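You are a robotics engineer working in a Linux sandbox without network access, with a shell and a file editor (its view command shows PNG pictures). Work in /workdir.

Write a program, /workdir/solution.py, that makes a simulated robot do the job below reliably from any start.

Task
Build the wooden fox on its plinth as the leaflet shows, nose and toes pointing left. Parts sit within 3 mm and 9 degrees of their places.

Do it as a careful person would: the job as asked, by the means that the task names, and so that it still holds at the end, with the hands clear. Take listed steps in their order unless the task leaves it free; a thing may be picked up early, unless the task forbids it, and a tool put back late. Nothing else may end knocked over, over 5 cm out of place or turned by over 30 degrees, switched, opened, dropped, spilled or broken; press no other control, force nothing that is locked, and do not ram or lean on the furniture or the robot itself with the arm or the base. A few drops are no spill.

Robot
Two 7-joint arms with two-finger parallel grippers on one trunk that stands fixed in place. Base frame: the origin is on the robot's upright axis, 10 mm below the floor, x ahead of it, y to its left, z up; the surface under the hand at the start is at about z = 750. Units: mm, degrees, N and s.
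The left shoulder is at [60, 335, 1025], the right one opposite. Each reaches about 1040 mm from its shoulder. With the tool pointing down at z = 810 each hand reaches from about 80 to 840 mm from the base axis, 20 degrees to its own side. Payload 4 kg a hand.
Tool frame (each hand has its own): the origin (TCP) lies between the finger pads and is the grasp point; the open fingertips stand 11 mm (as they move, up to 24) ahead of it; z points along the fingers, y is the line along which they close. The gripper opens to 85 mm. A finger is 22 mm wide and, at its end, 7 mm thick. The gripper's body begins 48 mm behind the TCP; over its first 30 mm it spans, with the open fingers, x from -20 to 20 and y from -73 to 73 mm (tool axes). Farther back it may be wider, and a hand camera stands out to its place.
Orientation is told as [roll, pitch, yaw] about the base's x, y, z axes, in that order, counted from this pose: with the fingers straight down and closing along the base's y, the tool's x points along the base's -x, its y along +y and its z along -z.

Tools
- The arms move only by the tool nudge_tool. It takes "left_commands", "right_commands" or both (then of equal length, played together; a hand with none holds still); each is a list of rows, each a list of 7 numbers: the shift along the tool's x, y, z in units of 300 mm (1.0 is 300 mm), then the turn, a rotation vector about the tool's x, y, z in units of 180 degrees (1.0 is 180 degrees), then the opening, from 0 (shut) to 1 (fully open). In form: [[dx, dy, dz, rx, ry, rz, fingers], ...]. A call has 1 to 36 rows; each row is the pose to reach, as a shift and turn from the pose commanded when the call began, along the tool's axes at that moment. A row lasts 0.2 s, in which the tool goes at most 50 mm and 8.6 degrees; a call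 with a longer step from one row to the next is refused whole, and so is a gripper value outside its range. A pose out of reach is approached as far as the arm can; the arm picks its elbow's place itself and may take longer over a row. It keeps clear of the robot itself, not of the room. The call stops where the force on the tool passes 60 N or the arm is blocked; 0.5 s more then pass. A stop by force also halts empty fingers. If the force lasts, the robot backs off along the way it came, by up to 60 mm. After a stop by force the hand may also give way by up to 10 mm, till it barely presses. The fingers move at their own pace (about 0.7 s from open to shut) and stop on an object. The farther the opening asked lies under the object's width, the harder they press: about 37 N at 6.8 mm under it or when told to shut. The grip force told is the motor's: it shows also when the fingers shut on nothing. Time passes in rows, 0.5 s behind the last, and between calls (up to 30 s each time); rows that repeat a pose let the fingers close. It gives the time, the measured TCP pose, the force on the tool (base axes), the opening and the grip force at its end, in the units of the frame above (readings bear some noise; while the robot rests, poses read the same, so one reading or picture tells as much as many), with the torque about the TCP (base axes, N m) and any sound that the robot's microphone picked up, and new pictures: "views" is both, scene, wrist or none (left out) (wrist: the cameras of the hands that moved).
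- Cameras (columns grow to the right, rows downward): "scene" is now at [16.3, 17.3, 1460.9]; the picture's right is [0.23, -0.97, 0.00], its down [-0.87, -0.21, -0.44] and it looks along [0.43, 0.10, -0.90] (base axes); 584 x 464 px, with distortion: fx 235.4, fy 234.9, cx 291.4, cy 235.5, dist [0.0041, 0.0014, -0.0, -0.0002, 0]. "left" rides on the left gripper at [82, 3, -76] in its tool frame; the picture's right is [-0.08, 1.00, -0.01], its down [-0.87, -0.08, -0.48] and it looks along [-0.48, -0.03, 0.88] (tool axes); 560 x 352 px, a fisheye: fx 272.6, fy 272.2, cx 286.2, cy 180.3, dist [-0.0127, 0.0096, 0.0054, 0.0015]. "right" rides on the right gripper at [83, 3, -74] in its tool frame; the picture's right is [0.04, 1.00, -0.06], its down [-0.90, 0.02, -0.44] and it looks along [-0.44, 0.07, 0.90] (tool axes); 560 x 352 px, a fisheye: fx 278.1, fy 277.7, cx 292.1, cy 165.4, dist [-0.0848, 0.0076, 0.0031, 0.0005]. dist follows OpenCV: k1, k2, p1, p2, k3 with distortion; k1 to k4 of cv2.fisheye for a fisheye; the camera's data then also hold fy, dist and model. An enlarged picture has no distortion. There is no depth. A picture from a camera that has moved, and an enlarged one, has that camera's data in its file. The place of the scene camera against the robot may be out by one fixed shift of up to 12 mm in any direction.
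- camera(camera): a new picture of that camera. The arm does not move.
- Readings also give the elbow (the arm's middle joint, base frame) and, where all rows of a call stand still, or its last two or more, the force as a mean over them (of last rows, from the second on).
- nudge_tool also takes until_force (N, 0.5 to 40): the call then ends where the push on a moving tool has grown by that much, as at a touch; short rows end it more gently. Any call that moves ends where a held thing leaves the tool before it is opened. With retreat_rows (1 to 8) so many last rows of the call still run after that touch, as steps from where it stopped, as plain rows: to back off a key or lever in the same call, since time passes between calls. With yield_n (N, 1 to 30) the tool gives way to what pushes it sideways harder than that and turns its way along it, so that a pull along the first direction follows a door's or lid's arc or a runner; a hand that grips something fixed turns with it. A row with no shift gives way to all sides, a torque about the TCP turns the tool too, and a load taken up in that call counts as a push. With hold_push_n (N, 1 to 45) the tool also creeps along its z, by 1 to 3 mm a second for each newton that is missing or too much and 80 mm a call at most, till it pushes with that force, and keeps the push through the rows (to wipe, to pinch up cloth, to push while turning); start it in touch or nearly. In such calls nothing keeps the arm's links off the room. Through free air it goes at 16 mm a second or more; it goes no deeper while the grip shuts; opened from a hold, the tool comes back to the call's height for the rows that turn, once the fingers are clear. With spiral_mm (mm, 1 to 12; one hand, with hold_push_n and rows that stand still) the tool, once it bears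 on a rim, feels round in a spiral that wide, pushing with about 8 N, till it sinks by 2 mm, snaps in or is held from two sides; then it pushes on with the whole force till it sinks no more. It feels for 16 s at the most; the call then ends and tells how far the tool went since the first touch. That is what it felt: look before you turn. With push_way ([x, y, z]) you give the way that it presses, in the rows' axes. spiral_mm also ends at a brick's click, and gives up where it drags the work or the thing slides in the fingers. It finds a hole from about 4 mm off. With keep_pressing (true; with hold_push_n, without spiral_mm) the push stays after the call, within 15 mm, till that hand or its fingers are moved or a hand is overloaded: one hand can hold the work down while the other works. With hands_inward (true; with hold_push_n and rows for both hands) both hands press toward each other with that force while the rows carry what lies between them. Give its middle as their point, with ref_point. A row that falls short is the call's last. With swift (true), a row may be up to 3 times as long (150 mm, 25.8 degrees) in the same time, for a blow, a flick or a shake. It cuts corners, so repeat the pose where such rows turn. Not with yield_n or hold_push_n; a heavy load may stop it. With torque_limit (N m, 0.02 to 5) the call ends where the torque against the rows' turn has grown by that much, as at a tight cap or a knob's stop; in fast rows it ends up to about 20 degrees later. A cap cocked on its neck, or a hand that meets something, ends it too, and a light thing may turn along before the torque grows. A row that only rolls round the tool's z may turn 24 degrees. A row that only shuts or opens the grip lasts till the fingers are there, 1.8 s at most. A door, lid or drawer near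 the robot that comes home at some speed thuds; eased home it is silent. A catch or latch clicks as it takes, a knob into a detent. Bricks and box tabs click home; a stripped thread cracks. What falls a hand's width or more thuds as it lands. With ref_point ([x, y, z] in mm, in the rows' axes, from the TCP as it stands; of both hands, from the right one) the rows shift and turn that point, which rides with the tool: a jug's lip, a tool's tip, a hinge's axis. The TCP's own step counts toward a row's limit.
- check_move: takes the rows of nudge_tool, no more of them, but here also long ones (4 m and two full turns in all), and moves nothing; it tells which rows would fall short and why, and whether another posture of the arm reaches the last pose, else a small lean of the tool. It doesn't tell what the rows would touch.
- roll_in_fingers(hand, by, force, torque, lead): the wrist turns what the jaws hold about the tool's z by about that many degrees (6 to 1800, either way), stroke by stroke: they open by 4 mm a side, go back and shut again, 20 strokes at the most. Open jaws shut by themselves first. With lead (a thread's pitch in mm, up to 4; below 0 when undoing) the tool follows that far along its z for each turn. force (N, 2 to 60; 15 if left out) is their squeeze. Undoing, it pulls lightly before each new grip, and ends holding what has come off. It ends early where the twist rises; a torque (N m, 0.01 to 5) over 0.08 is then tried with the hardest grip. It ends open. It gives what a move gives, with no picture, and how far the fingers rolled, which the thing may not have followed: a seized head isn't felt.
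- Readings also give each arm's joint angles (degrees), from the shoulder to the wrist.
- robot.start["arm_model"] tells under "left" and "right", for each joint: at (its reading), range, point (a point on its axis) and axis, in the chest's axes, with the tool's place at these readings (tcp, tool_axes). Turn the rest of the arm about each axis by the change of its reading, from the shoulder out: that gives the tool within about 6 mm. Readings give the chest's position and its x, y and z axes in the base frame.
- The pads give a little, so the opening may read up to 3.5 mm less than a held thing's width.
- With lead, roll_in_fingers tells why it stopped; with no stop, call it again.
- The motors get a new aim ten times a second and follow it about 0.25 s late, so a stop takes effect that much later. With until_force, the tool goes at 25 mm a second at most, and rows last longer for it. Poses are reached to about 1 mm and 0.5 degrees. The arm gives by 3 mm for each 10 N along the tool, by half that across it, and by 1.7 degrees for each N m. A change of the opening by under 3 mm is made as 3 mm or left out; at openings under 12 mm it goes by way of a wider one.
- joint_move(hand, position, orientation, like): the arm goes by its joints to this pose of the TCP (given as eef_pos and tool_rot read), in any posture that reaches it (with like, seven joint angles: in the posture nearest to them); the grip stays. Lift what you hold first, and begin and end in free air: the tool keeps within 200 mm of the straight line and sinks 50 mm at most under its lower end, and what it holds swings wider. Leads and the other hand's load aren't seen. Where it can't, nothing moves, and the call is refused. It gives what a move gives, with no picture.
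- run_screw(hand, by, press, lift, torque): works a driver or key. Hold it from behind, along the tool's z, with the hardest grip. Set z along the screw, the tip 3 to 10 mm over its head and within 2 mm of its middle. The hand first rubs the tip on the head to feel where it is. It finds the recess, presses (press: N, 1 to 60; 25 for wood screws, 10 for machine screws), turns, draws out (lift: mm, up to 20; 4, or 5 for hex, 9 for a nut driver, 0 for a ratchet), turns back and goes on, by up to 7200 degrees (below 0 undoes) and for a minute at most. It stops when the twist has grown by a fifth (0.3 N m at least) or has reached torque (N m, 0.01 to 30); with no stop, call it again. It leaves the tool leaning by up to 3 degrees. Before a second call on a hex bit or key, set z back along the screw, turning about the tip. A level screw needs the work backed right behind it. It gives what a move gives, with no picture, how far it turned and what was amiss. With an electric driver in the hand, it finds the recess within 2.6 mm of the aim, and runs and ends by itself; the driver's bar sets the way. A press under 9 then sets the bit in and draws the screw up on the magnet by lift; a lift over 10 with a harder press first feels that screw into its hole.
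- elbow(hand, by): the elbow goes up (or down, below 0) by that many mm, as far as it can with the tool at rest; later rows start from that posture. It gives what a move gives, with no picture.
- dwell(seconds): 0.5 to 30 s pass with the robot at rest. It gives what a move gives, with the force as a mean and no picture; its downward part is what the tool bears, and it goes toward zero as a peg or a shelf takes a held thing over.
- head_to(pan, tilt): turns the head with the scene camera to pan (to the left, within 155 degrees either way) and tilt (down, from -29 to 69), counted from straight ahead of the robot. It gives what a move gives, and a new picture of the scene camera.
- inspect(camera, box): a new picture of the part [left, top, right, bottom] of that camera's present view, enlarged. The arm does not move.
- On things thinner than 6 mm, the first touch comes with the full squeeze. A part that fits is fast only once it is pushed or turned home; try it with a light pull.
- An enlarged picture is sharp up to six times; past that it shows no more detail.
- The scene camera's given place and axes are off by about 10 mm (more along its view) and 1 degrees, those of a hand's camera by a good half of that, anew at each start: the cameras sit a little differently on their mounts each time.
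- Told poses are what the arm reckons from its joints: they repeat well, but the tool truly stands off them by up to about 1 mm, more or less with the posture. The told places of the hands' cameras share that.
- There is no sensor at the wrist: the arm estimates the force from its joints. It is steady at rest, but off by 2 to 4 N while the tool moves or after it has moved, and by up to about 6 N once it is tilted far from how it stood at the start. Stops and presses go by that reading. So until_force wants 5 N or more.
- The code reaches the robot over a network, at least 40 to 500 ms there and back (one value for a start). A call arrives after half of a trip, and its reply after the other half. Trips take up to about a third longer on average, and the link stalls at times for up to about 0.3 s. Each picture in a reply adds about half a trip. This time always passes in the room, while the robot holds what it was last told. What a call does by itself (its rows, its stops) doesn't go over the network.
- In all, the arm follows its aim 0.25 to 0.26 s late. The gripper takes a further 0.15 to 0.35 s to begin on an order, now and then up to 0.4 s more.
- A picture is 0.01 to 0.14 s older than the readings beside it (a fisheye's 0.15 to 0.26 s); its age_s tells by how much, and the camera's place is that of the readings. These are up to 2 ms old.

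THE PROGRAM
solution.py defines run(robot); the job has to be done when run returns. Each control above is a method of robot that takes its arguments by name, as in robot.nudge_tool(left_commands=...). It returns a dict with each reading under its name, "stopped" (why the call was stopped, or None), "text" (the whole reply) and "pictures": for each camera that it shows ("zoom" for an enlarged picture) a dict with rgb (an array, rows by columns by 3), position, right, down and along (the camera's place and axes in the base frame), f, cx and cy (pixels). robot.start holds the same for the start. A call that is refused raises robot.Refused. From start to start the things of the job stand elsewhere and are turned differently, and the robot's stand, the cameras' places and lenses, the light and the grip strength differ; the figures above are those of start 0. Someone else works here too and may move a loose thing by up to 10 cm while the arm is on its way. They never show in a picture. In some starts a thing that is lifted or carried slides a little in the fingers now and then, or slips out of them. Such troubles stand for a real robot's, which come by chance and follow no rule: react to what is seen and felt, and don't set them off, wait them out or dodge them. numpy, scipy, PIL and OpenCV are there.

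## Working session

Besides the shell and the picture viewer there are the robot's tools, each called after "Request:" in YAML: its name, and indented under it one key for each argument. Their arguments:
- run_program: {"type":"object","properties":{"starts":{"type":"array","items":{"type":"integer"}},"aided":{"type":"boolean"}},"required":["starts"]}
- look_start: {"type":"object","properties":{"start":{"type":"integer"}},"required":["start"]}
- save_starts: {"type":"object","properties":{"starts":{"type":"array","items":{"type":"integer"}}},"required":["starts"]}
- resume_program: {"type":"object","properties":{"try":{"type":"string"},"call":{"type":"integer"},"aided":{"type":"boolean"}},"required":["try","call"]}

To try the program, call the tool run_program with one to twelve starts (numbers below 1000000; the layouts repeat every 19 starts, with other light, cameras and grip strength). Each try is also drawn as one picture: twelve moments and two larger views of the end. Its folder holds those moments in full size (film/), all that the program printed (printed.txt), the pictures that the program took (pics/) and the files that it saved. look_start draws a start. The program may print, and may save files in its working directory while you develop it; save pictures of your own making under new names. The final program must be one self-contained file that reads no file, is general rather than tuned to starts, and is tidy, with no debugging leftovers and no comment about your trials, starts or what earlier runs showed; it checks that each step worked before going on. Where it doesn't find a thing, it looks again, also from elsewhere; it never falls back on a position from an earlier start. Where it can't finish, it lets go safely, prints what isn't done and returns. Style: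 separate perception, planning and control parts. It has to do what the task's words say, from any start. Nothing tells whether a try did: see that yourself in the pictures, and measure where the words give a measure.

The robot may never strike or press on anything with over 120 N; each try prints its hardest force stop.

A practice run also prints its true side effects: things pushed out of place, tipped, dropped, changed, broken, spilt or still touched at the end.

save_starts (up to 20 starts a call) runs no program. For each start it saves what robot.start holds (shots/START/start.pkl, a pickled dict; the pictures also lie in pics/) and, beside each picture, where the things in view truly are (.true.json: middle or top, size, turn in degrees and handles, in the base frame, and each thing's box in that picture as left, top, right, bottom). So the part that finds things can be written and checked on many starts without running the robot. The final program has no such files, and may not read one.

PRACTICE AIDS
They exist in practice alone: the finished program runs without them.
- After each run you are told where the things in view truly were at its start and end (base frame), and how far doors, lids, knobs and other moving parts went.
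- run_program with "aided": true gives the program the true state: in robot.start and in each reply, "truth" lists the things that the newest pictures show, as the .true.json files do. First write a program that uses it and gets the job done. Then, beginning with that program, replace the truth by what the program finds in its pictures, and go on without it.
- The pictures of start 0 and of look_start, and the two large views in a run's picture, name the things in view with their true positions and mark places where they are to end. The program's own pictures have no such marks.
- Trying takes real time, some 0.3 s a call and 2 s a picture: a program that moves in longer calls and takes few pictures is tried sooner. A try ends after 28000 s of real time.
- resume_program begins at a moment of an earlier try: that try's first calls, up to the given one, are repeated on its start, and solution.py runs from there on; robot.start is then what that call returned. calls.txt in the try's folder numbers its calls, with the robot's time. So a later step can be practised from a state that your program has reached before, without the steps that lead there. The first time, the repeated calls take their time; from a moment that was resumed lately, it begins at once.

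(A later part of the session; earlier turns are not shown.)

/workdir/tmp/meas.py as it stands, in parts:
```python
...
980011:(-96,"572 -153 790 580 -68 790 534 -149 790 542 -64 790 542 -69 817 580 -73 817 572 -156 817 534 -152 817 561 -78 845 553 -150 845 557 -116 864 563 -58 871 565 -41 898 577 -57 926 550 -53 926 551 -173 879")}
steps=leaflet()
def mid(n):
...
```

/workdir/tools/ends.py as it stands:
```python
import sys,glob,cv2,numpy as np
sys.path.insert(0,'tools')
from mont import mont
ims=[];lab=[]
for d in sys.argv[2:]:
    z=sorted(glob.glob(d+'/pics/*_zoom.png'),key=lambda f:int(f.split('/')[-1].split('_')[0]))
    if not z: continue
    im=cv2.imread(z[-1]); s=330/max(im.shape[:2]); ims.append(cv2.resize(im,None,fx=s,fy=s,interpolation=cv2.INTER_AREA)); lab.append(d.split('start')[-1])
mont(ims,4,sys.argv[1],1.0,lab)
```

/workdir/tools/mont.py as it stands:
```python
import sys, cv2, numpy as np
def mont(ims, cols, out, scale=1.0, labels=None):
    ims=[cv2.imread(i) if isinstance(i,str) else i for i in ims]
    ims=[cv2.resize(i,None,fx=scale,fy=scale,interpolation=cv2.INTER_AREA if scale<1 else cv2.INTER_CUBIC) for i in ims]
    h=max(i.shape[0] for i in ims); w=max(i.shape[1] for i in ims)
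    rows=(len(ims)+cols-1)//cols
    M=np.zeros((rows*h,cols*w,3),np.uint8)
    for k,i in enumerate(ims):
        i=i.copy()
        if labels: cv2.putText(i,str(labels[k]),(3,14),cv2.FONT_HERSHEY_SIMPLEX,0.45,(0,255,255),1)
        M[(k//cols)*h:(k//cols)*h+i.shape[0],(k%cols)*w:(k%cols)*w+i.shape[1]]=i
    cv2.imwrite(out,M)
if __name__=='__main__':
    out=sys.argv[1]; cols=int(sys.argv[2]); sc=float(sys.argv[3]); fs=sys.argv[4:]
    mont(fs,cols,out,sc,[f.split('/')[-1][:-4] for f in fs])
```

```bash
cd /workdir && python3 tools/ends.py tmp/ends.png runs/042*; python3 - <<'E'
s=open('/workdir/tmp/meas.py').read()
a,b=s.index('R={'),s.index('steps=leaflet')
R='''R={
980006:(-85,"546 2 795 553 -81 795 591 -78 795 583 6 795 546 -3 822 584 0 822 554 -84 822 592 -81 822 566 -8 849 573 -79 849 569 -46 868 564 11 875 563 28 902 550 12 929 577 15 929 575 -102 883"),
980012:(-90,"455 133 784 417 50 784 417 133 784 454 50 784 455 128 811 417 128 811 417 48 811 454 47 811 436 121 838 436 51 838 436 84 856 436 140 863 436 156 890 422 142 917 449 142 917 436 28 871"),
980013:(-94,"591 -53 774 625 -55 774 595 23 774 630 21 774 630 16 799 595 18 799 591 -56 799 625 -58 799 612 11 824 609 -54 824 610 -23 841 614 29 847 615 44 872 627 30 897 602 32 897 607 -75 854"),
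980014:(-94,"575 58 786 570 -18 786 610 56 786 604 -21 786 575 54 811 610 51 811 570 -21 811 604 -23 811 592 46 835 588 -19 835 590 12 852 594 64 858 595 79 883 607 65 908 582 67 908 586 -39 866"),
980015:(-92,"631 25 791 596 112 791 593 27 791 634 110 791 635 104 819 596 106 819 593 24 819 631 23 819 615 98 846 612 27 846 614 61 865 616 118 872 617 135 900 630 120 927 603 121 927 612 3 880"),
980016:(-84,"555 51 779 581 128 779 548 125 779 588 55 779 548 121 803 581 124 803 556 49 803 589 53 803 566 117 826 572 54 826 569 84 843 564 134 849 563 148 873 576 137 897 552 134 897 575 34 856"),
980017:(-96,"601 131 786 554 50 786 563 135 786 592 46 786 562 130 814 601 126 814 592 43 814 554 47 814 581 121 842 574 48 842 577 83 861 584 141 868 585 158 896 598 142 924 570 145 924 572 25 877"),
980018:(-88,"463 146 782 432 70 782 466 71 782 430 145 782 430 140 806 464 141 806 466 69 806 432 68 806 447 135 831 449 71 831 448 101 847 447 153 853 446 168 877 459 156 902 434 155 902 450 51 861"),
980019:(-85,"599 19 776 636 22 776 643 -58 776 607 -62 776 600 14 802 637 17 802 607 -65 802 644 -61 802 619 9 828 625 -59 828 622 -27 846 618 28 853 616 44 879 630 32 906 604 29 906 627 -81 861"),
980020:(-91,"531 49 791 530 -26 791 497 -25 791 498 49 791 498 45 815 532 44 815 497 -28 815 531 -28 815 515 39 839 514 -25 839 515 5 855 515 56 861 516 70 886 504 58 910 528 58 910 514 -45 869"),
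980021:(-88,"676 146 783 646 71 783 643 144 783 680 72 783 643 140 807 677 141 807 680 70 807 647 68 807 660 135 831 663 72 831 662 102 848 660 152 854 659 166 878 672 154 902 648 153 902 664 52 861"),
980022:(-85,"545 -15 778 538 70 778 500 67 778 507 -18 778 539 65 806 501 62 806 508 -20 806 546 -17 806 521 57 833 527 -15 833 524 19 852 519 76 859 518 93 886 506 78 914 533 80 914 529 -38 867")}
'''
exec(s[:a]+R+s[b:])
E
cmp solution.py keep/solution_042.py && cmp solution.py runs/042_start980022/solution.py && echo same; grep -nE "open\(|imwrite|pickle|truth|dev hook" solution.py; sed -n 1,27p solution.py; grep -n "print(" solution.py
```

```text
980006 scale 1.048 yaw -84.6 worst 1.0 mm (paw)
980012 scale 1.035 yaw -90.1 worst 1.2 mm (ear)
980013 scale 0.958 yaw -93.7 worst 1.1 mm (ear)
980014 scale 0.955 yaw -94.4 worst 1.0 mm (paw)
980015 scale 1.060 yaw -92.4 worst 1.0 mm (paw)
980016 scale 0.922 yaw -84.2 worst 1.0 mm (chest)
980017 scale 1.076 yaw -96.0 worst 1.0 mm (tail)
980018 scale 0.939 yaw -88.2 worst 0.9 mm (head)
980019 scale 1.014 yaw -84.9 worst 0.8 mm (neck)
980020 scale 0.930 yaw -91.0 worst 1.0 mm (paw)
980021 scale 0.926 yaw -87.5 worst 1.1 mm (ear)
980022 scale 1.061 yaw -85.3 worst 0.9 mm (paw)
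same
"""Builds the wooden fox on its plinth.

The file has five parts: geometry (the kit and the hand as solids), perception (pictures
to poses), planning (grasps, free places and paths), control (calls to the robot) and the
job, which takes the leaflet's steps in order and checks each one.

Lengths are in mm, angles in degrees and poses are 4 x 4 matrices in the base frame.
"""
from contextlib import suppress
from copy import copy
from dataclasses import dataclass
from functools import cached_property, lru_cache
from itertools import cycle, islice, product, takewhile, zip_longest

import cv2
import numpy as np
from numpy.linalg import inv, norm
from scipy.ndimage import maximum_filter1d
from scipy.optimize import least_squares
from scipy.spatial import ConvexHull
from scipy.spatial.distance import cdist
from scipy.spatial.transform import Rotation


class Trouble(Exception):
    """Something did not go as planned."""

1787:                print(trouble)
2071:                print(f"{step.name}: {trouble}")
2085:        print(trouble)
2087:    print(f"Not done: {missing}." if missing else "The fox is built.")
```

View /workdir/tmp/ends.png

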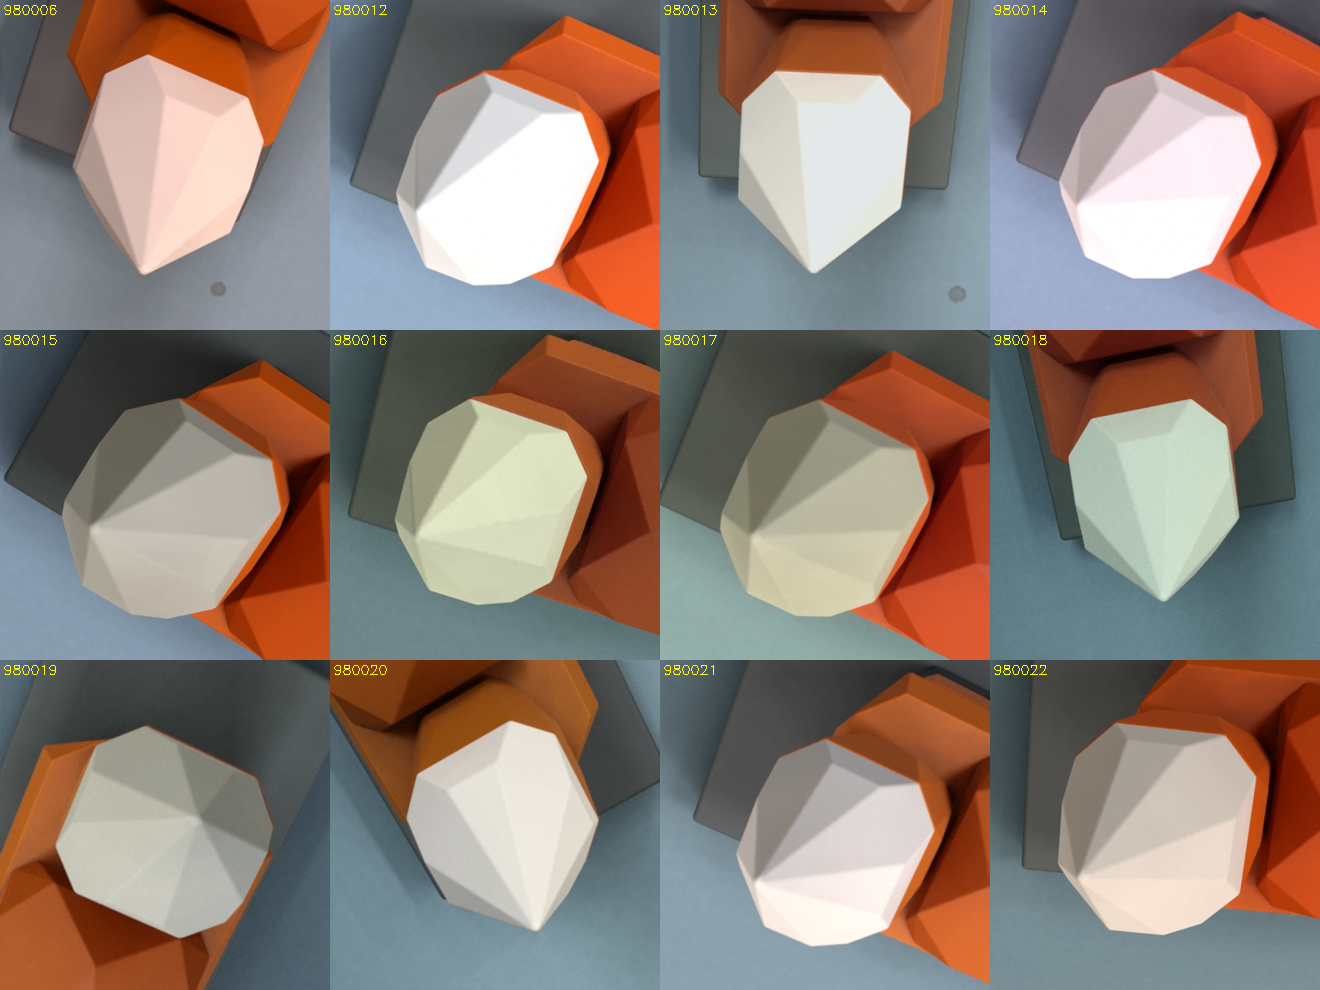

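View /workdir/runs/042_start980021/film.png

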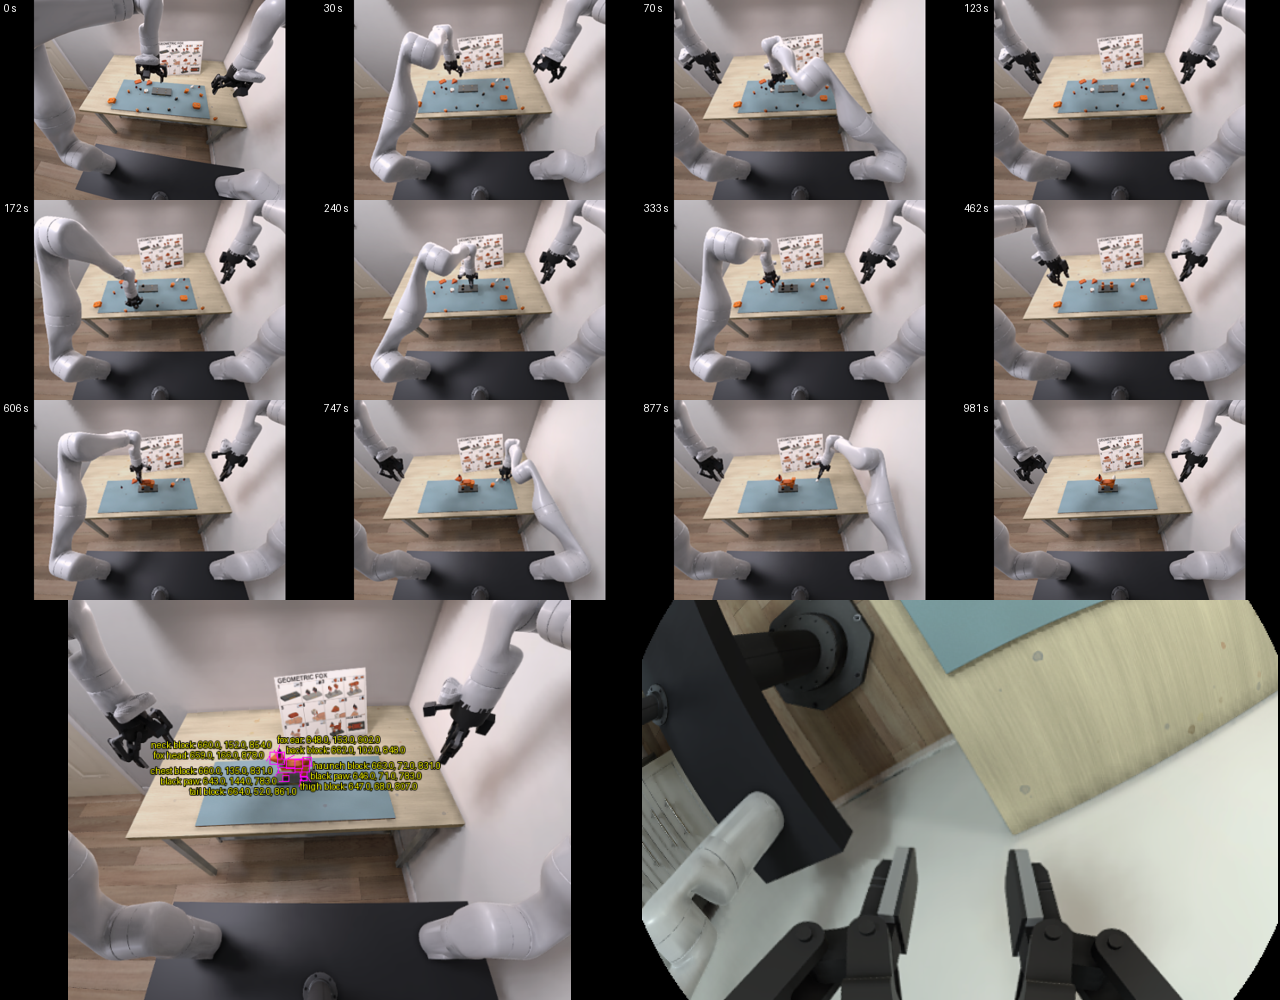

